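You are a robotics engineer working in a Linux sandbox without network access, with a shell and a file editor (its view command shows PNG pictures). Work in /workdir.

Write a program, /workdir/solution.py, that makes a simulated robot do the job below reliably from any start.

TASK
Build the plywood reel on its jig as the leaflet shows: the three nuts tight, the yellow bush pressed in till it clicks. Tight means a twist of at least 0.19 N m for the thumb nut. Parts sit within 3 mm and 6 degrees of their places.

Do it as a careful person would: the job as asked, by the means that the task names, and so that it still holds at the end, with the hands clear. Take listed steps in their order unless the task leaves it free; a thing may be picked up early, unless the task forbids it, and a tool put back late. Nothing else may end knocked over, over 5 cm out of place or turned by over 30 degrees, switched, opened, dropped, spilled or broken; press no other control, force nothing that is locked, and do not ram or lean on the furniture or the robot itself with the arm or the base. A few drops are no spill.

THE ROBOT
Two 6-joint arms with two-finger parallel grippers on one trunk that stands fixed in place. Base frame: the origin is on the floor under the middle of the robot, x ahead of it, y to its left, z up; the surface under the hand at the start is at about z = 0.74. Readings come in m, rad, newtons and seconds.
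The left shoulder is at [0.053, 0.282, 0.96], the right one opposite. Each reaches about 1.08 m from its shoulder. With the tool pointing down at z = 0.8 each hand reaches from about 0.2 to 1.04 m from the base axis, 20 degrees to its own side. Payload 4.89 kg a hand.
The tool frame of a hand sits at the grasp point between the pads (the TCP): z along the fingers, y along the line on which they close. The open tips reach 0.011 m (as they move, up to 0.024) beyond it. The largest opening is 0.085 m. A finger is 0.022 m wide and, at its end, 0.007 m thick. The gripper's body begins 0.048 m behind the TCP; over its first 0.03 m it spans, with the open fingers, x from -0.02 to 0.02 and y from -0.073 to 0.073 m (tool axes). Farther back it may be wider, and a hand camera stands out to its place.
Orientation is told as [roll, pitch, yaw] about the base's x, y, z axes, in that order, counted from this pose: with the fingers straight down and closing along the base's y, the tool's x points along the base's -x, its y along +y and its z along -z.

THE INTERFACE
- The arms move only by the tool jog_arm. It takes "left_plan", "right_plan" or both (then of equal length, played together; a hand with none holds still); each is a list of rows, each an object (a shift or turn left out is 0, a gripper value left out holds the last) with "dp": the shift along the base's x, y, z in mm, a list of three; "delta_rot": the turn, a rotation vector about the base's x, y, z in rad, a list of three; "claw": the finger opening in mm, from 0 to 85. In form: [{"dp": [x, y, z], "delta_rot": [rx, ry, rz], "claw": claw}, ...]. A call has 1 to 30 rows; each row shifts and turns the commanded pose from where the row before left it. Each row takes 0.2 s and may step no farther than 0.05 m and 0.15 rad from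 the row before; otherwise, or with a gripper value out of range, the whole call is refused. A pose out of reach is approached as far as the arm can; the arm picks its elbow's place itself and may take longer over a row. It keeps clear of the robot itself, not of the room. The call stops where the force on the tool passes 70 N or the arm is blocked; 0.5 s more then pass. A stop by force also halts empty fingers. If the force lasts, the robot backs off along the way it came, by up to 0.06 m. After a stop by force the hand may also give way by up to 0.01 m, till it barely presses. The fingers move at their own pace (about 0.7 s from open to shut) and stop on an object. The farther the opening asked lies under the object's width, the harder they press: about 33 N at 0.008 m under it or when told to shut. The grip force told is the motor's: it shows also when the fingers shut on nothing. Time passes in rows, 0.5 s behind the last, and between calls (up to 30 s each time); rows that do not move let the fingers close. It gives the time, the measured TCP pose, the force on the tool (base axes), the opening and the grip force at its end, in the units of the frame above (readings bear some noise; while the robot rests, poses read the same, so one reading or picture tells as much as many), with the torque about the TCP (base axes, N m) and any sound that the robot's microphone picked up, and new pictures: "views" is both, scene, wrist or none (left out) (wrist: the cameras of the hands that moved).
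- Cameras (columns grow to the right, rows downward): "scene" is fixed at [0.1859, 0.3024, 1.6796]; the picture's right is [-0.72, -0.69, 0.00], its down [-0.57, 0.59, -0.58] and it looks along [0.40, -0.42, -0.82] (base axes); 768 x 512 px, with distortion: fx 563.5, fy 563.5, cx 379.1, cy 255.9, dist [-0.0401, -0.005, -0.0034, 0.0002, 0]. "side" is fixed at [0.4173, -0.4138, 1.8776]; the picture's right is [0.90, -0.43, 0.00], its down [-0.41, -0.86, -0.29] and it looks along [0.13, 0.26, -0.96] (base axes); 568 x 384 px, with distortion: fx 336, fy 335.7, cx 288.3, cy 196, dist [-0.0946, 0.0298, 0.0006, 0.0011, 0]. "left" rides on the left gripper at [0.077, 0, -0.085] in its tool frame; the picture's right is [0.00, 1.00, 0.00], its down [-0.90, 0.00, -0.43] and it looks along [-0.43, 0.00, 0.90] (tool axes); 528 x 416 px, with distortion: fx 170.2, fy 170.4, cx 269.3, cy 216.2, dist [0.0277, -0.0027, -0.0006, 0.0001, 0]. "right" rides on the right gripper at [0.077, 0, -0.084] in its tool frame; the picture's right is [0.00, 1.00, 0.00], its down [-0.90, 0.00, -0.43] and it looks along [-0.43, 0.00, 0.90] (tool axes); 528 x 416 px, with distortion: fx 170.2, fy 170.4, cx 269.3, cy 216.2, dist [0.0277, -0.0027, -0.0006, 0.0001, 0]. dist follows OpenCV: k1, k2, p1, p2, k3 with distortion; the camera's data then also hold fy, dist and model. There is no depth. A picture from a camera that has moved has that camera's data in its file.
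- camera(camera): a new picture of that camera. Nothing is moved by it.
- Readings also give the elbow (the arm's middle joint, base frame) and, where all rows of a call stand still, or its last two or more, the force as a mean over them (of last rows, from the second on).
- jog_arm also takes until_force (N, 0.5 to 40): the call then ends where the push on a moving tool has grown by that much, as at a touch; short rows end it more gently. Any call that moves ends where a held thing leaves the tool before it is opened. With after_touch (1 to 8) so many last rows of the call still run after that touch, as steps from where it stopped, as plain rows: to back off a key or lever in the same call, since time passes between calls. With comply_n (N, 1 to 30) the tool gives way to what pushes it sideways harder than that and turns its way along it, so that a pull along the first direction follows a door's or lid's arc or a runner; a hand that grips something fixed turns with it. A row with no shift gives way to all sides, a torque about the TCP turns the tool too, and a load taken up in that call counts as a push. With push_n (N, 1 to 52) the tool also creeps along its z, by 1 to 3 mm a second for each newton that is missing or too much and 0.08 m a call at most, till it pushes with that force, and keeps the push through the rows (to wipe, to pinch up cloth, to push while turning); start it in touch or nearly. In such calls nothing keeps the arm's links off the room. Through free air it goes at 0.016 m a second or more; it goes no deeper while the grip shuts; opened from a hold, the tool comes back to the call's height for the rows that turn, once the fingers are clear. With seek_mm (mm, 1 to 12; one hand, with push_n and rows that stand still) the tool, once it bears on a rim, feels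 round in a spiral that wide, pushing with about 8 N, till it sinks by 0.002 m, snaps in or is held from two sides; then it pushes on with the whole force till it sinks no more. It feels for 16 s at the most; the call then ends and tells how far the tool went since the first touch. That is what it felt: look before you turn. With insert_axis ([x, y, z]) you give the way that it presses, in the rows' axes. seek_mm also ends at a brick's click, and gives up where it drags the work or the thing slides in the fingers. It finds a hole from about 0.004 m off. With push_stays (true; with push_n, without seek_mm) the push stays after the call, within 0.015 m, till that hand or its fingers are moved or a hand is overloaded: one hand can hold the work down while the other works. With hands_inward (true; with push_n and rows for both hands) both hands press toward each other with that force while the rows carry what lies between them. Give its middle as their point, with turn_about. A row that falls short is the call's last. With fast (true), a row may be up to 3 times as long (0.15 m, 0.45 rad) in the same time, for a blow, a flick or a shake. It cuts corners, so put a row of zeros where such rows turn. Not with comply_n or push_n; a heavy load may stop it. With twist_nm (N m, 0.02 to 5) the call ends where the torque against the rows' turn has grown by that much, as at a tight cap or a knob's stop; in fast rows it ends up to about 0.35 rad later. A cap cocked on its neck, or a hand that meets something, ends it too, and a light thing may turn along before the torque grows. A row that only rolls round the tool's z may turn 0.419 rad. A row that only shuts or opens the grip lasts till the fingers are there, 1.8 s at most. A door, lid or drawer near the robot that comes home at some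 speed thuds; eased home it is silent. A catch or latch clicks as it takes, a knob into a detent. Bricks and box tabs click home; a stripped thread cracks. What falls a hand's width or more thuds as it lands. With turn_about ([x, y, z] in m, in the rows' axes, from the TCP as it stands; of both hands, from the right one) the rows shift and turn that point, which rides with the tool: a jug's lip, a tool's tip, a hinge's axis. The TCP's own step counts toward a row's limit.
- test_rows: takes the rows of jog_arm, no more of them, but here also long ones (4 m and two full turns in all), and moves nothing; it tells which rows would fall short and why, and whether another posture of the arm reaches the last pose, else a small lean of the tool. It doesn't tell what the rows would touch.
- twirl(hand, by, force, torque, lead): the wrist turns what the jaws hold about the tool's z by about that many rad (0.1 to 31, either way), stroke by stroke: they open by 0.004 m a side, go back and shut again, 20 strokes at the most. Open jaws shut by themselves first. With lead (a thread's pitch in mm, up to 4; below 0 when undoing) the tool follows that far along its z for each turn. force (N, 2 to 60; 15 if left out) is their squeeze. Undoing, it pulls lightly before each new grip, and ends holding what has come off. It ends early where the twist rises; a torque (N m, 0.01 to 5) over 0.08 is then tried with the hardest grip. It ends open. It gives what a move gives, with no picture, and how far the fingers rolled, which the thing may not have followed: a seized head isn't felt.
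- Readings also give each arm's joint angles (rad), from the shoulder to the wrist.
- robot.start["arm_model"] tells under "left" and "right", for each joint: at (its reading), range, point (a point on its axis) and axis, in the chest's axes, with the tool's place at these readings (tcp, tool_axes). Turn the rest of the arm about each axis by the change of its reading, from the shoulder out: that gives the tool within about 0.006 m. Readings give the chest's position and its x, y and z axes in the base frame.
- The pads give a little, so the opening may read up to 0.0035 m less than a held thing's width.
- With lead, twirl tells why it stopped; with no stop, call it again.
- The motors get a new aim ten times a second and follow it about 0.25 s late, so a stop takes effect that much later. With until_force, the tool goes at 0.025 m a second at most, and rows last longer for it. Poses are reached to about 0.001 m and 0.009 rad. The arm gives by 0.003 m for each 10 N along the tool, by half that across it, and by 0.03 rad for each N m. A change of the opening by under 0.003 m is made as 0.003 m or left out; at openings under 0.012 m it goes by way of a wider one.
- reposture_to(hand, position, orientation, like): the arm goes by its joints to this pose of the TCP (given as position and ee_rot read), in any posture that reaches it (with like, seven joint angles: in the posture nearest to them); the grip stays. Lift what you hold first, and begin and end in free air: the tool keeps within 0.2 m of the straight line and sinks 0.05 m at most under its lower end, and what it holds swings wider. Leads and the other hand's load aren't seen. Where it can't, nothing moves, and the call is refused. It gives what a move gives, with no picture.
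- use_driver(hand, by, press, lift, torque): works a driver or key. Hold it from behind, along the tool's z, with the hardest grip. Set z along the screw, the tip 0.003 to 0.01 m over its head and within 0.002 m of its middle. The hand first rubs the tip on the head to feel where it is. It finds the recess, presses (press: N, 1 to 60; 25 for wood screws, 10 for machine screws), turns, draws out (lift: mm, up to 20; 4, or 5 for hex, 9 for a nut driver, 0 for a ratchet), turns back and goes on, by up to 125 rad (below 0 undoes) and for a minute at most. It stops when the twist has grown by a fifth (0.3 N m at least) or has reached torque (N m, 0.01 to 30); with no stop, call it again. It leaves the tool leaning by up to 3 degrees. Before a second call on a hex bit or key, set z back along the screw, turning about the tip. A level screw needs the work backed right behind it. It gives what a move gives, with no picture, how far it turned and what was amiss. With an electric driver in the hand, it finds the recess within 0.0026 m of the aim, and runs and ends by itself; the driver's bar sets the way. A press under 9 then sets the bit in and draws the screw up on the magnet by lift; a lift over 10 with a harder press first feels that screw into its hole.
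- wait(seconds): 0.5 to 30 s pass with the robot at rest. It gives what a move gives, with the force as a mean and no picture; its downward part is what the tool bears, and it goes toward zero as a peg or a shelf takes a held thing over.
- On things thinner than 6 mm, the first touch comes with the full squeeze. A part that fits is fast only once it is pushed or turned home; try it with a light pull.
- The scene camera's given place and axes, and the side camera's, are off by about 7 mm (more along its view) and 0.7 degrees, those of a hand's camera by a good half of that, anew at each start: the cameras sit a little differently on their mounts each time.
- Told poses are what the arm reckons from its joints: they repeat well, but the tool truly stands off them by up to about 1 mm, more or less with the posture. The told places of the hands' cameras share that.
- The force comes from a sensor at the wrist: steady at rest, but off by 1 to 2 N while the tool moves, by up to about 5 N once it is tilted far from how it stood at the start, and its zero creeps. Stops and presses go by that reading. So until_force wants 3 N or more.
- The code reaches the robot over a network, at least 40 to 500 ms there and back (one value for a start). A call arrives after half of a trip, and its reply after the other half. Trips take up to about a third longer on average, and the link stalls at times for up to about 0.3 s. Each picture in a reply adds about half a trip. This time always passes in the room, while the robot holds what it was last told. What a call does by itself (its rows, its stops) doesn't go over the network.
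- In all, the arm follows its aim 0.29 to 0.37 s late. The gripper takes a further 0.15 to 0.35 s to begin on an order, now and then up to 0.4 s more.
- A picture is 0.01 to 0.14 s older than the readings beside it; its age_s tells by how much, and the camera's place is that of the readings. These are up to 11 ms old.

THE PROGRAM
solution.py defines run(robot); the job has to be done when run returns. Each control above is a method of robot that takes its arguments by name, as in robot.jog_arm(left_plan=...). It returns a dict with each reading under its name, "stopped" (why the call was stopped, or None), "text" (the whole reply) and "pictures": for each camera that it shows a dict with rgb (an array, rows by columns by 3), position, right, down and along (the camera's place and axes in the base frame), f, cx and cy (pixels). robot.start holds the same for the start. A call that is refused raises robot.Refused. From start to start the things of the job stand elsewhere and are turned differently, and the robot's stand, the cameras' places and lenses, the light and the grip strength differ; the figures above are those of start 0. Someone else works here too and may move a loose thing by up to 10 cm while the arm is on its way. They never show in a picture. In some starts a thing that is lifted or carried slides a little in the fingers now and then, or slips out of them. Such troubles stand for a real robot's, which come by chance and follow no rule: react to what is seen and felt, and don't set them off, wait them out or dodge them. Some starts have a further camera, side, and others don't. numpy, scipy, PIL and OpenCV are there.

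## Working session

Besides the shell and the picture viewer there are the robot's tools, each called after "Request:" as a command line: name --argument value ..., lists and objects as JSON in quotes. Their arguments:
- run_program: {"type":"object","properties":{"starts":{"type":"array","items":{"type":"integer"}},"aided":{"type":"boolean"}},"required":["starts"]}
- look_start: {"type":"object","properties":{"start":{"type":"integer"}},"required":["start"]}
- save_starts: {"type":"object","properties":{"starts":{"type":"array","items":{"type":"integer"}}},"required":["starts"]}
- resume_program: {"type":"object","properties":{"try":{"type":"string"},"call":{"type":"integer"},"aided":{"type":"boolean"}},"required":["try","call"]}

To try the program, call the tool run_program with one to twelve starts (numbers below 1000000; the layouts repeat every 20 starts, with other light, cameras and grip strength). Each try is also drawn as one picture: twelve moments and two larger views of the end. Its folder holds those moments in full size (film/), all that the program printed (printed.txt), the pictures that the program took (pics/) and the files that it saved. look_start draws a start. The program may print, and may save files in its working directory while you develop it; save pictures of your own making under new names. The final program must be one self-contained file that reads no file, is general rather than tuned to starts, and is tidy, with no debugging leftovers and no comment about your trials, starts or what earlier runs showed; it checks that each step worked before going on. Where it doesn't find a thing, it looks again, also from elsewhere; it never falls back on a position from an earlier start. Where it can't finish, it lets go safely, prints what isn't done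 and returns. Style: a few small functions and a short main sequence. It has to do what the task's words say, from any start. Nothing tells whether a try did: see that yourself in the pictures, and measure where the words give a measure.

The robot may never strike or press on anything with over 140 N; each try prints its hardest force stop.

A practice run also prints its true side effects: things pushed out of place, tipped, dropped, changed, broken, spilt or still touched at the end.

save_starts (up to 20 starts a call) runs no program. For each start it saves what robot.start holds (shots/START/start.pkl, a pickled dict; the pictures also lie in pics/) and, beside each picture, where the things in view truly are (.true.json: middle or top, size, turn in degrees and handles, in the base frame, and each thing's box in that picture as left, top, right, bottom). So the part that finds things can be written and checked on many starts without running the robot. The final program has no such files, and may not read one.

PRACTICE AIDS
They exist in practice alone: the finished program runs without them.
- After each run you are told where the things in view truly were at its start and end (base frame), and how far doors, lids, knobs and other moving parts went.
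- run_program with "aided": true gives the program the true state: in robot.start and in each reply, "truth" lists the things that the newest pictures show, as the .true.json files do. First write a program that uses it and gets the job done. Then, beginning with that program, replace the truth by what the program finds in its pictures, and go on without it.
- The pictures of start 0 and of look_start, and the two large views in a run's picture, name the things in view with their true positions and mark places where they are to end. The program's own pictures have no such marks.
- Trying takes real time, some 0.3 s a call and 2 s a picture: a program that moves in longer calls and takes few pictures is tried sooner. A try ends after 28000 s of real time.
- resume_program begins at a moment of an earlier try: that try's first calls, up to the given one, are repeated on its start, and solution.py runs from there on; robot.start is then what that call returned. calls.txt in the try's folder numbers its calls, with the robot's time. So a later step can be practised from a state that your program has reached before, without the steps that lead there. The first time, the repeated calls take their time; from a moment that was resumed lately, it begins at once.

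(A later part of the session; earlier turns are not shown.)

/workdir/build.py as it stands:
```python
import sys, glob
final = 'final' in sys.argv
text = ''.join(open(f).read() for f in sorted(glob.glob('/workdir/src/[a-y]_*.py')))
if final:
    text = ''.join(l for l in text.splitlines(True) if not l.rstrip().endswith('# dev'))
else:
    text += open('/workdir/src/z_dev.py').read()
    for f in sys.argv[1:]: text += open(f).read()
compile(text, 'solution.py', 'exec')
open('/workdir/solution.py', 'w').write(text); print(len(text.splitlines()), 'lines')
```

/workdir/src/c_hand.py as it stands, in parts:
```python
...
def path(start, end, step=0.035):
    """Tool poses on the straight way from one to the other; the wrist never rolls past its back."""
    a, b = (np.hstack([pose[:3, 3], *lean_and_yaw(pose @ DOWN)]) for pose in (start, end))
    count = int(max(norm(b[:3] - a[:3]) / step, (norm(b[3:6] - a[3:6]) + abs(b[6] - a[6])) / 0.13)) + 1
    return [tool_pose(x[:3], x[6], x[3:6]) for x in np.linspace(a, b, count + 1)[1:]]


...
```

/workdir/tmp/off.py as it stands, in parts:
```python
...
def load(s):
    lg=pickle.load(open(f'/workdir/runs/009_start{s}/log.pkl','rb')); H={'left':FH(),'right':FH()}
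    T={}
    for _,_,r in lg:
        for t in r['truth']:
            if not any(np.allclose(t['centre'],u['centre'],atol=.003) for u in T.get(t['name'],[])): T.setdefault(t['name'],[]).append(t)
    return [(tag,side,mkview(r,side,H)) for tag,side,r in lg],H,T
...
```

Request:
run_program --starts '[156,157,158,159,160,161,162,163,164,165,166,167]'

```text
start 156: the program ran to its end; ended at 1407 s after 404 calls; force stops 0; side effects: none; picture: runs/029_start156/film.png
truly, at the start (base frame, m): barrel stave middle [0.673, 0.295, 0.796], turned 0.0 degrees; barrel stave middle [0.673, 0.195, 0.796], turned 0.0 degrees; barrel stave middle [0.735, 0.295, 0.796], turned 0.0 degrees; barrel stave middle [0.735, 0.195, 0.796], turned 0.0 degrees; barrel stave middle [0.797, 0.295, 0.796], turned 0.0 degrees; barrel stave middle [0.797, 0.195, 0.796], turned 0.0 degrees; arbor tube middle [0.594, 0.204, 0.79], turned -144.0 degrees; upper reel flange middle [0.672, -0.426, 0.759], turned 172.0 degrees; thumb nut middle [0.561, -0.137, 0.75], turned -167.0 degrees; thumb nut middle [0.565, -0.089, 0.75], turned -120.0 degrees; thumb nut middle [0.639, -0.22, 0.75], turned -32.0 degrees; arbor bush middle [0.586, 0.112, 0.752], turned -174.0 degrees; lower reel flange middle [0.725, -0.05, 0.818], turned -90.0 degrees
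truly, at the end (base frame, m): barrel stave middle [0.667, -0.017, 0.806], turned 150.0 degrees; barrel stave middle [0.782, -0.016, 0.806], turned 31.0 degrees; barrel stave middle [0.724, 0.016, 0.806], turned 91.0 degrees; barrel stave middle [0.725, -0.115, 0.806], turned -90.0 degrees; barrel stave middle [0.668, -0.083, 0.806], turned -151.0 degrees; barrel stave middle [0.782, -0.083, 0.806], turned -30.0 degrees; arbor tube middle [0.725, -0.05, 0.806], turned -143.0 degrees; upper reel flange middle [0.725, -0.05, 0.869], turned 151.0 degrees; thumb nut middle [0.78, -0.05, 0.878], turned -160.0 degrees; thumb nut middle [0.698, -0.098, 0.878], turned -159.0 degrees; thumb nut middle [0.697, -0.002, 0.878], turned -116.0 degrees; arbor bush middle [0.725, -0.05, 0.886], turned -174.0 degrees
The reel is built.

start 157: the program ran to its end; ended at 1735 s after 468 calls; force stops 0; side effects: none; picture: runs/029_start157/film.png
truly, at the start (base frame, m): barrel stave middle [0.573, 0.295, 0.796], turned 0.0 degrees; barrel stave middle [0.573, 0.195, 0.796], turned 0.0 degrees; barrel stave middle [0.635, 0.295, 0.796], turned 0.0 degrees; barrel stave middle [0.635, 0.195, 0.796], turned 0.0 degrees; barrel stave middle [0.697, 0.295, 0.796], turned 0.0 degrees; barrel stave middle [0.697, 0.195, 0.796], turned 0.0 degrees; arbor tube middle [0.569, 0.398, 0.79], turned -136.0 degrees; upper reel flange middle [0.652, -0.432, 0.759], turned 100.0 degrees; thumb nut middle [0.45, -0.102, 0.75], turned -113.0 degrees; thumb nut middle [0.623, -0.211, 0.75], turned -78.0 degrees; thumb nut middle [0.429, -0.465, 0.75], turned -110.0 degrees; arbor bush middle [0.769, 0.156, 0.752], turned -42.0 degrees; lower reel flange middle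 [0.625, -0.05, 0.818], turned -90.0 degrees; leaflet middle [0.96, -0.144, 0.873], turned -81.0 degrees
truly, at the end (base frame, m): barrel stave middle [0.568, -0.018, 0.806], turned 150.0 degrees; barrel stave middle [0.683, -0.017, 0.806], turned 30.0 degrees; barrel stave middle [0.624, 0.016, 0.806], turned 90.0 degrees; barrel stave middle [0.625, -0.117, 0.806], turned -91.0 degrees; barrel stave middle [0.568, -0.084, 0.806], turned -150.0 degrees; barrel stave middle [0.682, -0.084, 0.806], turned -31.0 degrees; arbor tube middle [0.625, -0.051, 0.806], turned -136.0 degrees; upper reel flange middle [0.625, -0.051, 0.869], turned 149.0 degrees; thumb nut middle [0.598, -0.098, 0.878], turned 176.0 degrees; thumb nut middle [0.598, -0.003, 0.878], turned -51.0 degrees; thumb nut middle [0.68, -0.051, 0.878], turned -125.0 degrees; arbor bush middle [0.625, -0.051, 0.886], turned -43.0 degrees
The reel is built.

start 158: the program ran to its end; ended at 1702 s after 533 calls; force stops 0; side effects: none; picture: runs/029_start158/film.png
truly, at the start (base frame, m): barrel stave middle [0.623, 0.345, 0.796], turned 0.0 degrees; barrel stave middle [0.623, 0.245, 0.796], turned 0.0 degrees; barrel stave middle [0.685, 0.345, 0.796], turned 0.0 degrees; barrel stave middle [0.685, 0.245, 0.796], turned 0.0 degrees; barrel stave middle [0.747, 0.345, 0.796], turned 0.0 degrees; barrel stave middle [0.747, 0.245, 0.796], turned 0.0 degrees; arbor tube middle [0.537, 0.338, 0.79], turned 42.0 degrees; upper reel flange middle [0.719, -0.434, 0.759], turned 12.0 degrees; thumb nut middle [0.645, -0.182, 0.75], turned 3.0 degrees; thumb nut middle [0.617, -0.25, 0.75], turned -158.0 degrees; thumb nut middle [0.502, 0.051, 0.75], turned -99.0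 degrees; arbor bush middle [0.599, 0.168, 0.752], turned -25.0 degrees; lower reel flange middle [0.675, 0.0, 0.818], turned -90.0 degrees; leaflet middle [0.993, -0.077, 0.873], turned -88.0 degrees
truly, at the end (base frame, m): barrel stave middle [0.618, 0.033, 0.806], turned 150.0 degrees; barrel stave middle [0.732, 0.033, 0.806], turned 30.0 degrees; barrel stave middle [0.675, 0.066, 0.806], turned 91.0 degrees; barrel stave middle [0.675, -0.066, 0.806], turned -91.0 degrees; barrel stave middle [0.618, -0.033, 0.806], turned -150.0 degrees; barrel stave middle [0.732, -0.032, 0.806], turned -30.0 degrees; arbor tube middle [0.675, 0.0, 0.806], turned 43.0 degrees; upper reel flange middle [0.675, 0.0, 0.869], turned 30.0 degrees; thumb nut middle [0.73, 0.0, 0.878], turned -73.0 degrees; thumb nut middle [0.648, 0.048, 0.878], turned 124.0 degrees; thumb nut middle [0.648, -0.047, 0.878], turned -120.0 degrees; arbor bush middle [0.675, 0.0, 0.886], turned 80.0 degrees
The reel is built.

start 159: the program ran to its end; ended at 1403 s after 464 calls; force stops 0; side effects: none; picture: runs/029_start159/film.png
truly, at the start (base frame, m): barrel stave middle [0.623, 0.345, 0.796], turned 0.0 degrees; barrel stave middle [0.623, 0.245, 0.796], turned 0.0 degrees; barrel stave middle [0.685, 0.345, 0.796], turned 0.0 degrees; barrel stave middle [0.685, 0.245, 0.796], turned 0.0 degrees; barrel stave middle [0.747, 0.345, 0.796], turned 0.0 degrees; barrel stave middle [0.747, 0.245, 0.796], turned 0.0 degrees; arbor tube middle [0.515, 0.044, 0.79], turned -56.0 degrees; upper reel flange middle [0.745, -0.34, 0.759], turned -77.0 degrees; thumb nut middle [0.514, -0.151, 0.75], turned 40.0 degrees; thumb nut middle [0.549, -0.295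, 0.75], turned -64.0 degrees; thumb nut middle [0.506, -0.216, 0.75], turned -50.0 degrees; arbor bush middle [0.608, 0.434, 0.752], turned -20.0 degrees; lower reel flange middle [0.675, 0.0, 0.818], turned -90.0 degrees
truly, at the end (base frame, m): barrel stave middle [0.617, 0.032, 0.806], turned 151.0 degrees; barrel stave middle [0.731, 0.032, 0.806], turned 30.0 degrees; barrel stave middle [0.674, 0.065, 0.806], turned 91.0 degrees; barrel stave middle [0.675, -0.067, 0.806], turned -90.0 degrees; barrel stave middle [0.617, -0.034, 0.806], turned -150.0 degrees; barrel stave middle [0.731, -0.034, 0.806], turned -30.0 degrees; arbor tube middle [0.674, -0.001, 0.806], turned -56.0 degrees; upper reel flange middle [0.674, -0.001, 0.869], turned -90.0 degrees; thumb nut middle [0.73, -0.001, 0.878], turned -3.0 degrees; thumb nut middle [0.647, -0.049, 0.878], turned -82.0 degrees; thumb nut middle [0.647, 0.047, 0.878], turned -42.0 degrees; arbor bush middle [0.674, -0.001, 0.886], turned 41.0 degrees
The reel is built.

start 160: the program ran to its end; ended at 1413 s after 397 calls; force stops 0; side effects: none; picture: runs/029_start160/film.png
truly, at the start (base frame, m): barrel stave middle [0.623, 0.195, 0.796], turned 0.0 degrees; barrel stave middle [0.623, 0.095, 0.796], turned 0.0 degrees; barrel stave middle [0.685, 0.195, 0.796], turned 0.0 degrees; barrel stave middle [0.685, 0.095, 0.796], turned 0.0 degrees; barrel stave middle [0.747, 0.195, 0.796], turned 0.0 degrees; barrel stave middle [0.747, 0.095, 0.796], turned 0.0 degrees; arbor tube middle [0.518, 0.24, 0.79], turned 137.0 degrees; upper reel flange middle [0.763, -0.527, 0.759], turned -179.0 degrees; thumb nut middle [0.562, -0.368, 0.75], turned 157.0 degrees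; thumb nut middle [0.633, -0.359, 0.75], turned -23.0 degrees; thumb nut middle [0.502, -0.405, 0.75], turned -139.0 degrees; arbor bush middle [0.525, 0.066, 0.752], turned -97.0 degrees; lower reel flange middle [0.675, -0.15, 0.818], turned -90.0 degrees
truly, at the end (base frame, m): barrel stave middle [0.617, -0.117, 0.806], turned 150.0 degrees; barrel stave middle [0.732, -0.116, 0.806], turned 30.0 degrees; barrel stave middle [0.675, -0.084, 0.806], turned 91.0 degrees; barrel stave middle [0.676, -0.216, 0.806], turned -90.0 degrees; barrel stave middle [0.617, -0.183, 0.806], turned -151.0 degrees; barrel stave middle [0.732, -0.183, 0.806], turned -31.0 degrees; arbor tube middle [0.675, -0.15, 0.806], turned 139.0 degrees; upper reel flange middle [0.675, -0.15, 0.869], turned 150.0 degrees; thumb nut middle [0.648, -0.102, 0.878], turned 105.0 degrees; thumb nut middle [0.73, -0.15, 0.878], turned -35.0 degrees; thumb nut middle [0.648, -0.198, 0.878], turned 149.0 degrees; arbor bush middle [0.675, -0.15, 0.886], turned -99.0 degrees
The reel is built.

start 161: the program ran to its end; ended at 1527 s after 446 calls; force stops 0; side effects: none; picture: runs/029_start161/film.png
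truly, at the start (base frame, m): barrel stave middle [0.523, 0.295, 0.796], turned 0.0 degrees; barrel stave middle [0.523, 0.195, 0.796], turned 0.0 degrees; barrel stave middle [0.585, 0.295, 0.796], turned 0.0 degrees; barrel stave middle [0.585, 0.195, 0.796], turned 0.0 degrees; barrel stave middle [0.647, 0.295, 0.796], turned 0.0 degrees; barrel stave middle [0.647, 0.195, 0.796], turned 0.0 degrees; arbor tube middle [0.457, 0.322, 0.79], turned 95.0 degrees; upper reel flange middle [0.618, -0.342, 0.759], turned -83.0 degrees; thumb nut middle [0.744, -0.099, 0.75], turned 106.0 degrees; thumb nut middle [0.426, -0.403, 0.75], turned -2.0 degrees; thumb nut middle [0.404, -0.211, 0.75], turned 87.0 degrees; arbor bush middle [0.469, 0.19, 0.752], turned 42.0 degrees; lower reel flange middle [0.575, -0.05, 0.818], turned -90.0 degrees
truly, at the end (base frame, m): barrel stave middle [0.519, -0.018, 0.806], turned 150.0 degrees; barrel stave middle [0.633, -0.017, 0.806], turned 31.0 degrees; barrel stave middle [0.575, 0.016, 0.806], turned 91.0 degrees; barrel stave middle [0.575, -0.116, 0.806], turned -90.0 degrees; barrel stave middle [0.519, -0.083, 0.806], turned -151.0 degrees; barrel stave middle [0.633, -0.084, 0.806], turned -31.0 degrees; arbor tube middle [0.576, -0.05, 0.806], turned 98.0 degrees; upper reel flange middle [0.575, -0.05, 0.869], turned -90.0 degrees; thumb nut middle [0.548, -0.098, 0.878], turned 122.0 degrees; thumb nut middle [0.548, -0.003, 0.878], turned -49.0 degrees; thumb nut middle [0.631, -0.05, 0.878], turned 37.0 degrees; arbor bush middle [0.575, -0.05, 0.886], turned 41.0 degrees
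The reel is built.

start 162: the program ran to its end; ended at 2512 s after 796 calls; force stops 1, the hardest at 70 N; side effects: none; picture: runs/029_start162/film.png
truly, at the start (base frame, m): barrel stave middle [0.623, 0.395, 0.796], turned 0.0 degrees; barrel stave middle [0.623, 0.295, 0.796], turned 0.0 degrees; barrel stave middle [0.685, 0.395, 0.796], turned 0.0 degrees; barrel stave middle [0.685, 0.295, 0.796], turned 0.0 degrees; barrel stave middle [0.747, 0.395, 0.796], turned 0.0 degrees; barrel stave middle [0.747, 0.295, 0.796], turned 0.0 degrees; arbor tube middle [0.501, 0.133, 0.79], turned 174.0 degrees; upper reel flange middle [0.729, -0.297, 0.759], turned 176.0 degrees; thumb nut middle [0.509, -0.086, 0.75], turned -109.0 degrees; thumb nut middle [0.549, -0.307, 0.75], turned 0.0 degrees; thumb nut middle [0.625, -0.125, 0.75], turned 44.0 degrees; arbor bush middle [0.803, 0.413, 0.752], turned 12.0 degrees; lower reel flange middle [0.675, 0.05, 0.818], turned -90.0 degrees
truly, at the end (base frame, m): barrel stave middle [0.618, 0.018, 0.806], turned -151.0 degrees; barrel stave middle [0.675, -0.015, 0.806], turned -90.0 degrees; barrel stave middle [0.676, 0.117, 0.806], turned 90.0 degrees; barrel stave middle [0.732, 0.018, 0.806], turned -30.0 degrees; barrel stave middle [0.732, 0.084, 0.806], turned 30.0 degrees; barrel stave middle [0.618, 0.083, 0.806], turned 150.0 degrees; arbor tube middle [0.675, 0.05, 0.806], turned 174.0 degrees; upper reel flange middle [0.676, 0.051, 0.869], turned 150.0 degrees; thumb nut middle [0.73, 0.05, 0.878], turned -119.0 degrees; thumb nut middle [0.648, 0.098, 0.878], turned -26.0 degrees; thumb nut middle [0.648, 0.003, 0.878], turned -99.0 degrees; arbor bush middle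 [0.676, 0.051, 0.886], turned 12.0 degrees
The reel is built.

start 163: the program ran to its end; ended at 1524 s after 427 calls; force stops 0; side effects: none; picture: runs/029_start163/film.png
truly, at the start (base frame, m): barrel stave middle [0.573, 0.345, 0.796], turned 0.0 degrees; barrel stave middle [0.573, 0.245, 0.796], turned 0.0 degrees; barrel stave middle [0.635, 0.345, 0.796], turned 0.0 degrees; barrel stave middle [0.635, 0.245, 0.796], turned 0.0 degrees; barrel stave middle [0.697, 0.345, 0.796], turned 0.0 degrees; barrel stave middle [0.697, 0.245, 0.796], turned 0.0 degrees; arbor tube middle [0.456, 0.291, 0.79], turned -171.0 degrees; upper reel flange middle [0.642, -0.336, 0.759], turned -80.0 degrees; thumb nut middle [0.565, -0.157, 0.75], turned 153.0 degrees; thumb nut middle [0.446, -0.004, 0.75], turned 141.0 degrees; thumb nut middle [0.458, -0.157, 0.75], turned 179.0 degrees; arbor bush middle [0.773, 0.245, 0.752], turned -127.0 degrees; lower reel flange middle [0.625, 0.0, 0.818], turned -90.0 degrees
truly, at the end (base frame, m): barrel stave middle [0.567, 0.032, 0.806], turned 150.0 degrees; barrel stave middle [0.683, 0.033, 0.806], turned 30.0 degrees; barrel stave middle [0.625, 0.066, 0.806], turned 91.0 degrees; barrel stave middle [0.625, -0.067, 0.806], turned -90.0 degrees; barrel stave middle [0.568, -0.034, 0.806], turned -150.0 degrees; barrel stave middle [0.682, -0.034, 0.806], turned -30.0 degrees; arbor tube middle [0.625, -0.001, 0.806], turned -171.0 degrees; upper reel flange middle [0.625, -0.001, 0.869], turned -90.0 degrees; thumb nut middle [0.598, 0.047, 0.878], turned 46.0 degrees; thumb nut middle [0.598, -0.049, 0.878], turned 92.0 degrees; thumb nut middle [0.68, -0.001, 0.878], turned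 141.0 degrees; arbor bush middle [0.625, -0.001, 0.886], turned -128.0 degrees
The reel is built.

start 164: the program ran to its end; ended at 1677 s after 525 calls; force stops 0; side effects: none; picture: runs/029_start164/film.png
truly, at the start (base frame, m): barrel stave middle [0.623, 0.345, 0.796], turned 0.0 degrees; barrel stave middle [0.623, 0.245, 0.796], turned 0.0 degrees; barrel stave middle [0.685, 0.345, 0.796], turned 0.0 degrees; barrel stave middle [0.685, 0.245, 0.796], turned 0.0 degrees; barrel stave middle [0.747, 0.345, 0.796], turned 0.0 degrees; barrel stave middle [0.747, 0.245, 0.796], turned 0.0 degrees; arbor tube middle [0.578, 0.394, 0.79], turned -26.0 degrees; upper reel flange middle [0.722, -0.377, 0.759], turned 22.0 degrees; thumb nut middle [0.505, -0.048, 0.75], turned 34.0 degrees; thumb nut middle [0.559, -0.182, 0.75], turned 58.0 degrees; thumb nut middle [0.509, -0.233, 0.75], turned 155.0 degrees; arbor bush middle [0.803, 0.471, 0.752], turned 138.0 degrees; lower reel flange middle [0.675, 0.0, 0.818], turned -90.0 degrees
truly, at the end (base frame, m): barrel stave middle [0.676, 0.066, 0.806], turned 91.0 degrees; barrel stave middle [0.733, 0.033, 0.806], turned 30.0 degrees; barrel stave middle [0.619, 0.032, 0.806], turned 150.0 degrees; barrel stave middle [0.675, -0.067, 0.806], turned -90.0 degrees; barrel stave middle [0.618, -0.033, 0.806], turned -150.0 degrees; barrel stave middle [0.733, -0.034, 0.806], turned -30.0 degrees; arbor tube middle [0.676, -0.001, 0.806], turned -27.0 degrees; upper reel flange middle [0.676, 0.0, 0.869], turned 29.0 degrees; thumb nut middle [0.648, -0.048, 0.878], turned 45.0 degrees; thumb nut middle [0.731, -0.001, 0.878], turned 20.0 degrees; thumb nut middle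 [0.648, 0.047, 0.878], turned 99.0 degrees; arbor bush middle [0.676, 0.0, 0.886], turned 138.0 degrees
The reel is built.

start 165: the program ran to its end; ended at 1333 s after 405 calls; force stops 0; side effects: none; picture: runs/029_start165/film.png
truly, at the start (base frame, m): barrel stave middle [0.673, 0.295, 0.796], turned 0.0 degrees; barrel stave middle [0.673, 0.195, 0.796], turned 0.0 degrees; barrel stave middle [0.735, 0.295, 0.796], turned 0.0 degrees; barrel stave middle [0.735, 0.195, 0.796], turned 0.0 degrees; barrel stave middle [0.797, 0.295, 0.796], turned 0.0 degrees; barrel stave middle [0.797, 0.195, 0.796], turned 0.0 degrees; arbor tube middle [0.554, -0.06, 0.79], turned 21.0 degrees; upper reel flange middle [0.744, -0.324, 0.759], turned 4.0 degrees; thumb nut middle [0.565, -0.262, 0.75], turned -56.0 degrees; thumb nut middle [0.561, -0.175, 0.75], turned 139.0 degrees; thumb nut middle [0.562, -0.468, 0.75], turned 77.0 degrees; arbor bush middle [0.722, 0.418, 0.752], turned 11.0 degrees; lower reel flange middle [0.725, -0.05, 0.818], turned -90.0 degrees
truly, at the end (base frame, m): barrel stave middle [0.667, -0.017, 0.806], turned 151.0 degrees; barrel stave middle [0.782, -0.017, 0.806], turned 30.0 degrees; barrel stave middle [0.724, 0.016, 0.806], turned 91.0 degrees; barrel stave middle [0.724, -0.116, 0.806], turned -90.0 degrees; barrel stave middle [0.667, -0.083, 0.806], turned -151.0 degrees; barrel stave middle [0.782, -0.083, 0.806], turned -30.0 degrees; arbor tube middle [0.725, -0.05, 0.806], turned 21.0 degrees; upper reel flange middle [0.725, -0.05, 0.869], turned 30.0 degrees; thumb nut middle [0.697, -0.002, 0.878], turned -48.0 degrees; thumb nut middle [0.78, -0.05, 0.878], turned 106.0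 degrees; thumb nut middle [0.697, -0.097, 0.878], turned 71.0 degrees; arbor bush middle [0.725, -0.05, 0.887], turned 10.0 degrees
The reel is built.

start 166: the program ran to its end; ended at 1447 s after 451 calls; force stops 0; side effects: none; picture: runs/029_start166/film.png
truly, at the start (base frame, m): barrel stave middle [0.623, 0.295, 0.796], turned 0.0 degrees; barrel stave middle [0.623, 0.195, 0.796], turned 0.0 degrees; barrel stave middle [0.685, 0.295, 0.796], turned 0.0 degrees; barrel stave middle [0.685, 0.195, 0.796], turned 0.0 degrees; barrel stave middle [0.747, 0.295, 0.796], turned 0.0 degrees; barrel stave middle [0.747, 0.195, 0.796], turned 0.0 degrees; arbor tube middle [0.534, 0.125, 0.79], turned 24.0 degrees; upper reel flange middle [0.755, -0.366, 0.759], turned -90.0 degrees; thumb nut middle [0.509, -0.084, 0.75], turned 83.0 degrees; thumb nut middle [0.518, -0.265, 0.75], turned -31.0 degrees; thumb nut middle [0.52, -0.189, 0.75], turned -31.0 degrees; arbor bush middle [0.566, 0.213, 0.752], turned -68.0 degrees; lower reel flange middle [0.675, -0.05, 0.818], turned -90.0 degrees
truly, at the end (base frame, m): barrel stave middle [0.618, -0.017, 0.806], turned 150.0 degrees; barrel stave middle [0.732, -0.017, 0.806], turned 30.0 degrees; barrel stave middle [0.675, 0.016, 0.806], turned 90.0 degrees; barrel stave middle [0.674, -0.116, 0.806], turned -90.0 degrees; barrel stave middle [0.617, -0.083, 0.806], turned -151.0 degrees; barrel stave middle [0.732, -0.083, 0.806], turned -30.0 degrees; arbor tube middle [0.675, -0.05, 0.806], turned 27.0 degrees; upper reel flange middle [0.675, -0.05, 0.869], turned -90.0 degrees; thumb nut middle [0.647, -0.098, 0.878], turned 23.0 degrees; thumb nut middle [0.648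, -0.002, 0.878], turned -66.0 degrees; thumb nut middle [0.73, -0.051, 0.878], turned -80.0 degrees; arbor bush middle [0.675, -0.05, 0.886], turned -66.0 degrees
The reel is built.

start 167: the program ran to its end; ended at 1729 s after 511 calls; force stops 0; side effects: none; picture: runs/029_start167/film.png
truly, at the start (base frame, m): barrel stave middle [0.623, 0.195, 0.796], turned 0.0 degrees; barrel stave middle [0.623, 0.095, 0.796], turned 0.0 degrees; barrel stave middle [0.685, 0.195, 0.796], turned 0.0 degrees; barrel stave middle [0.685, 0.095, 0.796], turned 0.0 degrees; barrel stave middle [0.747, 0.195, 0.796], turned 0.0 degrees; barrel stave middle [0.747, 0.095, 0.796], turned 0.0 degrees; arbor tube middle [0.54, 0.083, 0.79], turned -178.0 degrees; upper reel flange middle [0.8, -0.56, 0.759], turned 159.0 degrees; thumb nut middle [0.76, -0.305, 0.75], turned -166.0 degrees; thumb nut middle [0.599, -0.448, 0.75], turned 9.0 degrees; thumb nut middle [0.554, -0.5, 0.75], turned -31.0 degrees; arbor bush middle [0.906, 0.173, 0.752], turned -18.0 degrees; lower reel flange middle [0.675, -0.15, 0.818], turned -90.0 degrees; leaflet middle [0.922, -0.14, 0.873], turned -93.0 degrees
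truly, at the end (base frame, m): barrel stave middle [0.619, -0.117, 0.806], turned 151.0 degrees; barrel stave middle [0.733, -0.117, 0.806], turned 31.0 degrees; barrel stave middle [0.675, -0.084, 0.806], turned 90.0 degrees; barrel stave middle [0.676, -0.216, 0.806], turned -90.0 degrees; barrel stave middle [0.618, -0.183, 0.806], turned -150.0 degrees; barrel stave middle [0.733, -0.183, 0.806], turned -30.0 degrees; arbor tube middle [0.676, -0.15, 0.806], turned -176.0 degrees; upper reel flange middle [0.675, -0.15, 0.869], turned 150.0 degrees; thumb nut middle [0.648, -0.198, 0.878], turned 101.0 degrees; thumb nut middle [0.731, -0.15, 0.878], turned 6.0 degrees; thumb nut middle [0.648, -0.102, 0.878], turned -68.0 degrees; arbor bush middle [0.675, -0.15, 0.887], turned -37.0 degrees
The reel is built.
```

```bash
cd /workdir; ls runs/029_start162; awk '{ $1="";$2="";$3=""; print }' runs/029_start162/calls.txt | cut -c1-110 | sort | uniq -c | sort -rn | head -20
```

```text
calls.txt
film
film.png
pics
printed.txt
solution.py
    784    jog_arm
     12    twirl
```

View /workdir/runs/029_start162/film.png

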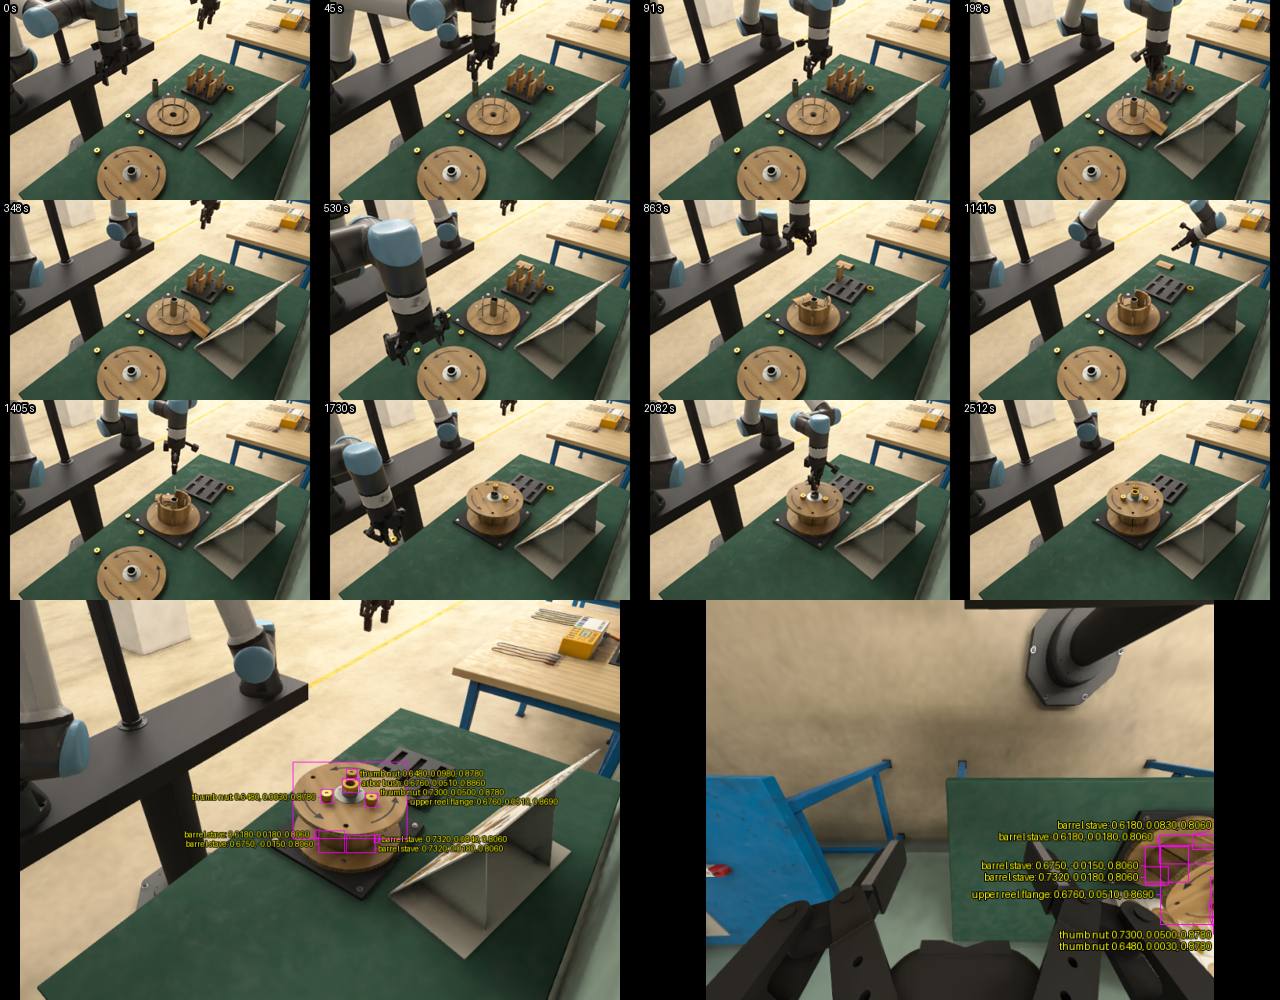

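```bash
cd /workdir; cat > tmp/surv.py <<'EOF'
import glob,json,os,sys,numpy as np
for d in sorted(glob.glob('/workdir/runs/'+sys.argv[1]+'*')):
    rows=[]
    for f in glob.glob(d+'/pics/*t.json'):
        b=os.path.basename(f); p=json.load(open(f)); rows.append((int(b.split('_')[0]),b.split('_')[1][0],p['position'],p['along']))
    rows.sort()
    firsts=[n for n,s,p,a in rows if s=='l' and abs(p[2]-1.135)<.006 and p[0]<.56 and p[1]>.33]
    print(d[-8:],len(rows),'surveys at',firsts)
    if len(sys.argv)>2:
        for n,s,p,a in rows:
            if any(k-22<n<k for k in firsts[1:]): print('  ',n,s,np.round(p,3),np.round(a,2))
EOF
python3 tmp/surv.py 029; python3 tmp/surv.py 029_start162 v | head -60; wc -l runs/029_start162/calls.txt; ls runs/029_start162/pics | tail -2
```

```text
start156 116 surveys at [6, 235]
start157 141 surveys at [6, 237, 269]
start158 157 surveys at [6, 223, 349, 392]
start159 138 surveys at [6, 236, 345]
start160 117 surveys at [6, 238]
start161 130 surveys at [6, 242]
start162 250 surveys at [6, 104, 159, 220, 334, 390, 511, 560, 637]
start163 120 surveys at [6, 234]
start164 156 surveys at [6, 203, 271, 347]
start165 118 surveys at [6, 239]
start166 138 surveys at [6, 96, 276]
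start167 155 surveys at [6, 243, 325, 496]
start162 250 surveys at [6, 104, 159, 220, 334, 390, 511, 560, 637]
   83 l [0.597 0.049 0.938] [ 0.43  0.   -0.9 ]
   89 l [0.599 0.05  0.975] [ 0.42  0.01 -0.91]
   92 l [0.75  0.218 0.965] [ 0.    0.43 -0.9 ]
   96 l [0.749 0.218 0.917] [ 0.01  0.44 -0.9 ]
   140 l [0.702 0.1   1.034] [ 0.39 -0.19 -0.9 ]
   142 l [ 0.712 -0.02   1.034] [ 0.35  0.26 -0.9 ]
   145 l [ 0.825 -0.067  0.988] [-0.07  0.43 -0.9 ]
   150 l [0.751 0.051 0.935] [ 0.07 -0.03 -1.  ]
   153 l [0.742 0.048 0.903] [ 0.02  0.   -1.  ]
   200 l [ 0.83  -0.066  0.988] [-0.07  0.42 -0.9 ]
   204 l [0.753 0.048 0.933] [ 0.07 -0.01 -1.  ]
   207 l [0.741 0.046 0.9  ] [ 0.06  0.01 -1.  ]
   211 l [0.481 0.546 1.013] [ 0.42 -0.   -0.91]
   215 l [0.48  0.544 1.01 ] [ 0.43  0.   -0.9 ]
   313 l [0.71  0.156 0.974] [ 0.21 -0.37 -0.91]
   316 l [0.699 0.148 0.938] [ 0.21 -0.37 -0.91]
   320 l [0.698 0.148 0.98 ] [ 0.21 -0.37 -0.91]
   323 l [0.686 0.317 0.965] [ 0.    0.43 -0.9 ]
   326 l [0.688 0.318 0.916] [ 0.    0.43 -0.9 ]
   369 l [0.471 0.045 0.988] [ 0.37  0.23 -0.9 ]
   372 l [ 0.581 -0.01   0.995] [-0.04  0.43 -0.9 ]
   378 r [ 0.489 -0.065  0.815] [ 0.42  0.84 -0.35]
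   381 r [ 0.505 -0.04   0.783] [ 0.42  0.84 -0.34]
   493 l [0.474 0.59  0.856] [ 0.93  0.01 -0.36]
   497 l [0.436 0.59  0.866] [ 0.92 -0.   -0.39]
   500 l [0.591 0.513 0.964] [-0.    0.43 -0.9 ]
   503 l [0.59  0.514 0.914] [ 0.01  0.43 -0.9 ]
   542 l [0.56  0.204 0.988] [-0.06 -0.43 -0.9 ]
   544 l [0.449 0.154 0.988] [ 0.35 -0.24 -0.9 ]
   546 l [0.443 0.031 0.989] [ 0.38  0.21 -0.9 ]
   549 l [ 0.549 -0.029  1.004] [-0.01  0.43 -0.9 ]
   552 l [0.483 0.102 0.909] [ 0.55 -0.13 -0.82]
   555 l [0.492 0.098 0.861] [ 0.54 -0.11 -0.83]
   617 l [0.599 0.621 0.964] [ 0.   -0.43 -0.9 ]
   620 l [0.599 0.623 0.912] [ 0.   -0.43 -0.9 ]
   625 l [0.562 0.025 0.975] [ 0.22  0.37 -0.9 ]
   628 l [0.578 0.016 0.939] [ 0.2   0.37 -0.91]
   630 l [0.578 0.016 0.939] [ 0.2   0.37 -0.91]
   634 l [0.577 0.016 0.981] [ 0.2   0.37 -0.91]
796 runs/029_start162/calls.txt
856_left.json
856_left.png
```

```bash
cd /workdir; python3 - <<'EOF'
import json,glob,os
p=json.load(open('runs/029_start162/pics/153_left.json')); print({k:v for k,v in p.items() if k not in('right','down','along','dist')})
# mapping of picture numbers to calls in a logged run
import pickle
d=pickle.load(open('runs/028_start151/log.pkl','rb'))
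calls=[i for i,c in enumerate(d['calls'],1) if c[1].get('views')]
pics=sorted({int(os.path.basename(f).split('_')[0]) for f in glob.glob('runs/028_start151/pics/*t.json')})
print(len(calls),len(pics)); print([(a,b) for a,b in zip(calls,pics[-len(calls):])][::14])
EOF
ls runs/029_start162/film; sed -n '128,142p' runs/029_start162/calls.txt | tr '\n' ';'
```

```text
{'position': [0.7417, 0.0482, 0.9029], 'f': 170.2, 'cx': 269.3, 'cy': 216.2, 'fy': 170.4, 'model': 'radial', 'age_s': 0.093}
195 196
[(4, 5), (41, 54), (89, 112), (135, 163), (183, 216), (222, 259), (266, 306), (310, 352), (346, 391), (388, 434), (427, 475), (466, 516), (517, 569), (578, 636)]
00_0s.png
01_45s.png
02_91s.png
03_198s.png
04_348s.png
05_530s.png
06_863s.png
07_1141s.png
08_1405s.png
09_1730s.png
10_2082s.png
11_2512s.png
128 343.4 s jog_arm;129 347.0 s jog_arm;130 347.9 s jog_arm;131 350.2 s jog_arm;132 351.2 s jog_arm;133 353.2 s jog_arm;134 354.2 s jog_arm;135 356.5 s jog_arm;136 357.4 s jog_arm;137 359.8 s jog_arm;138 360.7 s jog_arm;139 361.9 s jog_arm;140 366.0 s jog_arm;141 368.8 s jog_arm;142 369.8 s jog_arm;
```

```bash
cd /workdir; python3 - <<'EOF'
import cv2,numpy as np,glob
ims=[]
for n in (153,207,211,215,378,381,552,555):
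    f=glob.glob('runs/029_start162/pics/%03d_*t.png'%n)[0]; im=cv2.imread(f)[90:400,110:430]
    cv2.putText(im,str(n),(4,18),0,.6,(0,0,255),2); ims.append(im)
cv2.imwrite('tmp/m.png',np.vstack([np.hstack(ims[:4]),np.hstack(ims[4:])]))
EOF
```

```text
(no output)
```

View /workdir/tmp/m.png

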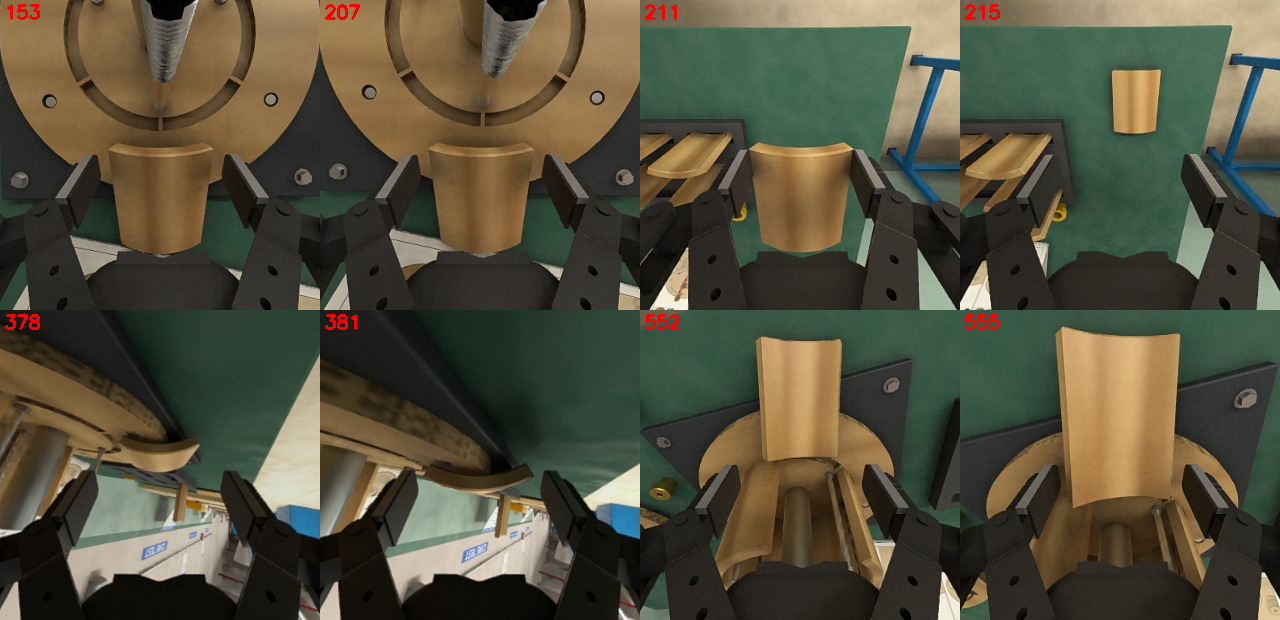

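```bash
cd /workdir; python3 - <<'EOF'
T=[float(l.split()[1]) for l in open('runs/029_start162/calls.txt')]
D=[0]+[b-a for a,b in zip(T,T[1:])]
for a,b in (116,133),(328,348),(497,516):
    print(' '.join('%d:%.1f'%(i,D[i-1]) for i in range(a,b)))
EOF
```

```text
116:3.1 117:1.1 118:0.9 119:34.3 120:1.5 121:1.0 122:1.0 123:1.9 124:1.0 125:2.3 126:1.8 127:1.1 128:2.1 129:3.6 130:0.9 131:2.3 132:1.0
328:2.5 329:1.0 330:31.8 331:3.7 332:4.8 333:2.9 334:1.0 335:1.0 336:2.2 337:0.9 338:2.5 339:2.5 340:1.6 341:1.1 342:1.8 343:4.3 344:2.0 345:0.9 346:1.0 347:2.7
497:2.5 498:1.0 499:34.0 500:1.6 501:0.9 502:1.0 503:2.4 504:0.9 505:1.9 506:1.2 507:2.3 508:2.9 509:0.9 510:2.3 511:1.0 512:2.1 513:0.9 514:2.3 515:1.0
```

```bash
cd /workdir; cat > solution.py <<'EOF'
def run(robot):
    keep = ("time", "stopped", "heard", "_position", "_ee_rot", "wrist_force", "opening", "finger_force")
    print({k: v for k, v in robot.start.items() if k.endswith(keep) and not k.startswith("chest")})
EOF
```

```text
(no output)
```

Request:
resume_program --try "runs/029_start162" --call 125

```text
start 162: the program ran to its end; ended at 338 s after 0 calls; force stops 1, the hardest at 70 N; side effects: dm stave5 is still touched; picture: runs/030_start162/film.png
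truly, at the start (base frame, m): barrel stave middle [0.623, 0.395, 0.796], turned 0.0 degrees; barrel stave middle [0.623, 0.295, 0.796], turned 0.0 degrees; barrel stave middle [0.685, 0.395, 0.796], turned 0.0 degrees; barrel stave middle [0.685, 0.295, 0.796], turned 0.0 degrees; barrel stave middle [0.747, 0.395, 0.796], turned 0.0 degrees; barrel stave middle [0.747, 0.295, 0.796], turned 0.0 degrees; arbor tube middle [0.501, 0.133, 0.79], turned 174.0 degrees; upper reel flange middle [0.729, -0.297, 0.759], turned 176.0 degrees; thumb nut middle [0.509, -0.086, 0.75], turned -109.0 degrees; thumb nut middle [0.549, -0.307, 0.75], turned 0.0 degrees; thumb nut middle [0.625, -0.125, 0.75], turned 44.0 degrees; arbor bush middle [0.803, 0.413, 0.752], turned 12.0 degrees; lower reel flange middle [0.675, 0.05, 0.818], turned -90.0 degrees
truly, at the end (base frame, m): barrel stave middle [0.623, 0.395, 0.796], turned 0.0 degrees; barrel stave middle [0.623, 0.295, 0.796], turned 0.0 degrees; barrel stave middle [0.685, 0.395, 0.796], turned 0.0 degrees; barrel stave middle [0.685, 0.295, 0.796], turned 0.0 degrees; barrel stave middle [0.747, 0.395, 0.796], turned 0.0 degrees; barrel stave middle [0.807, 0.05, 0.771], turned -2.0 degrees; arbor tube middle [0.674, 0.049, 0.806], turned 174.0 degrees; upper reel flange middle [0.729, -0.297, 0.759], turned 176.0 degrees; thumb nut middle [0.509, -0.086, 0.75], turned -109.0 degrees; thumb nut middle [0.549, -0.307, 0.75], turned 0.0 degrees; thumb nut middle [0.625, -0.125, 0.75], turned 44.0 degrees; arbor bush middle [0.803, 0.413, 0.752], turned 12.0 degrees; lower reel flange middle [0.675, 0.049, 0.818], turned -90.0 degrees; leaflet middle [0.983, 0.139, 0.873], turned -102.0 degrees
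{'stopped': 'stopped in row 1 (left hand): the force on the tool passed its limit at 70 N (the readings are from after the stop); the commanded pose is now the measured one', 'time': 338.4, 'left_position': [0.7776, 0.0493, 0.8067], 'left_ee_rot': [0.005, 0.415, 0.002], 'left_wrist_force': [1.6, -0.9, 7.7], 'left_opening': 0.0, 'left_finger_force': 29.1, 'right_position': [0.42, -0.5497, 1.0603], 'right_ee_rot': [-0.002, 0.002, -0.003], 'right_wrist_force': [0.0, -0.5, 0.0], 'right_opening': 0.0853, 'right_finger_force': 0.0}
```

Request:
resume_program --try "runs/029_start162" --call 338

```text
start 162: the program ran to its end; ended at 884 s after 0 calls; force stops 1, the hardest at 70 N; side effects: dm base is still touched; picture: runs/031_start162/film.png
truly, at the start (base frame, m): barrel stave middle [0.623, 0.395, 0.796], turned 0.0 degrees; barrel stave middle [0.623, 0.295, 0.796], turned 0.0 degrees; barrel stave middle [0.685, 0.395, 0.796], turned 0.0 degrees; barrel stave middle [0.685, 0.295, 0.796], turned 0.0 degrees; barrel stave middle [0.747, 0.395, 0.796], turned 0.0 degrees; barrel stave middle [0.747, 0.295, 0.796], turned 0.0 degrees; arbor tube middle [0.501, 0.133, 0.79], turned 174.0 degrees; upper reel flange middle [0.729, -0.297, 0.759], turned 176.0 degrees; thumb nut middle [0.509, -0.086, 0.75], turned -109.0 degrees; thumb nut middle [0.549, -0.307, 0.75], turned 0.0 degrees; thumb nut middle [0.625, -0.125, 0.75], turned 44.0 degrees; arbor bush middle [0.803, 0.413, 0.752], turned 12.0 degrees; lower reel flange middle [0.675, 0.05, 0.818], turned -90.0 degrees
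truly, at the end (base frame, m): barrel stave middle [0.623, 0.395, 0.796], turned 0.0 degrees; barrel stave middle [0.676, -0.017, 0.806], turned -90.0 degrees; barrel stave middle [0.533, 0.016, 0.763], turned -1.0 degrees; barrel stave middle [0.815, -0.135, 0.749], turned -97.0 degrees; barrel stave middle [0.733, 0.082, 0.806], turned 30.0 degrees; barrel stave middle [0.566, 0.57, 0.749], turned -89.0 degrees; arbor tube middle [0.676, 0.049, 0.806], turned 174.0 degrees; upper reel flange middle [0.729, -0.297, 0.759], turned 176.0 degrees; thumb nut middle [0.509, -0.086, 0.75], turned -109.0 degrees; thumb nut middle [0.549, -0.307, 0.75], turned 0.0 degrees; thumb nut middle [0.625, -0.125, 0.75], turned 44.0 degrees; arbor bush middle [0.803, 0.413, 0.752], turned 12.0 degrees; lower reel flange middle [0.676, 0.049, 0.818], turned -90.0 degrees; leaflet middle [0.983, 0.139, 0.873], turned -102.0 degrees
{'stopped': None, 'time': 884.2, 'left_position': [0.2825, 0.4101, 1.0593], 'left_ee_rot': [-0.009, -0.002, -1.042], 'left_wrist_force': [0.4, -0.2, -1.0], 'left_opening': 0.0853, 'left_finger_force': 0.1, 'right_position': [0.5467, 0.0669, 0.7859], 'right_ee_rot': [-0.255, -0.773, 1.356], 'right_wrist_force': [-12.8, 3.8, 22.5], 'right_opening': 0.0, 'right_finger_force': 28.8}
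```

```bash
cd /workdir; python3 build.py final; cmp solution.py tmp/final_v2.py && echo restored
```

```text
1438 lines
restored
```

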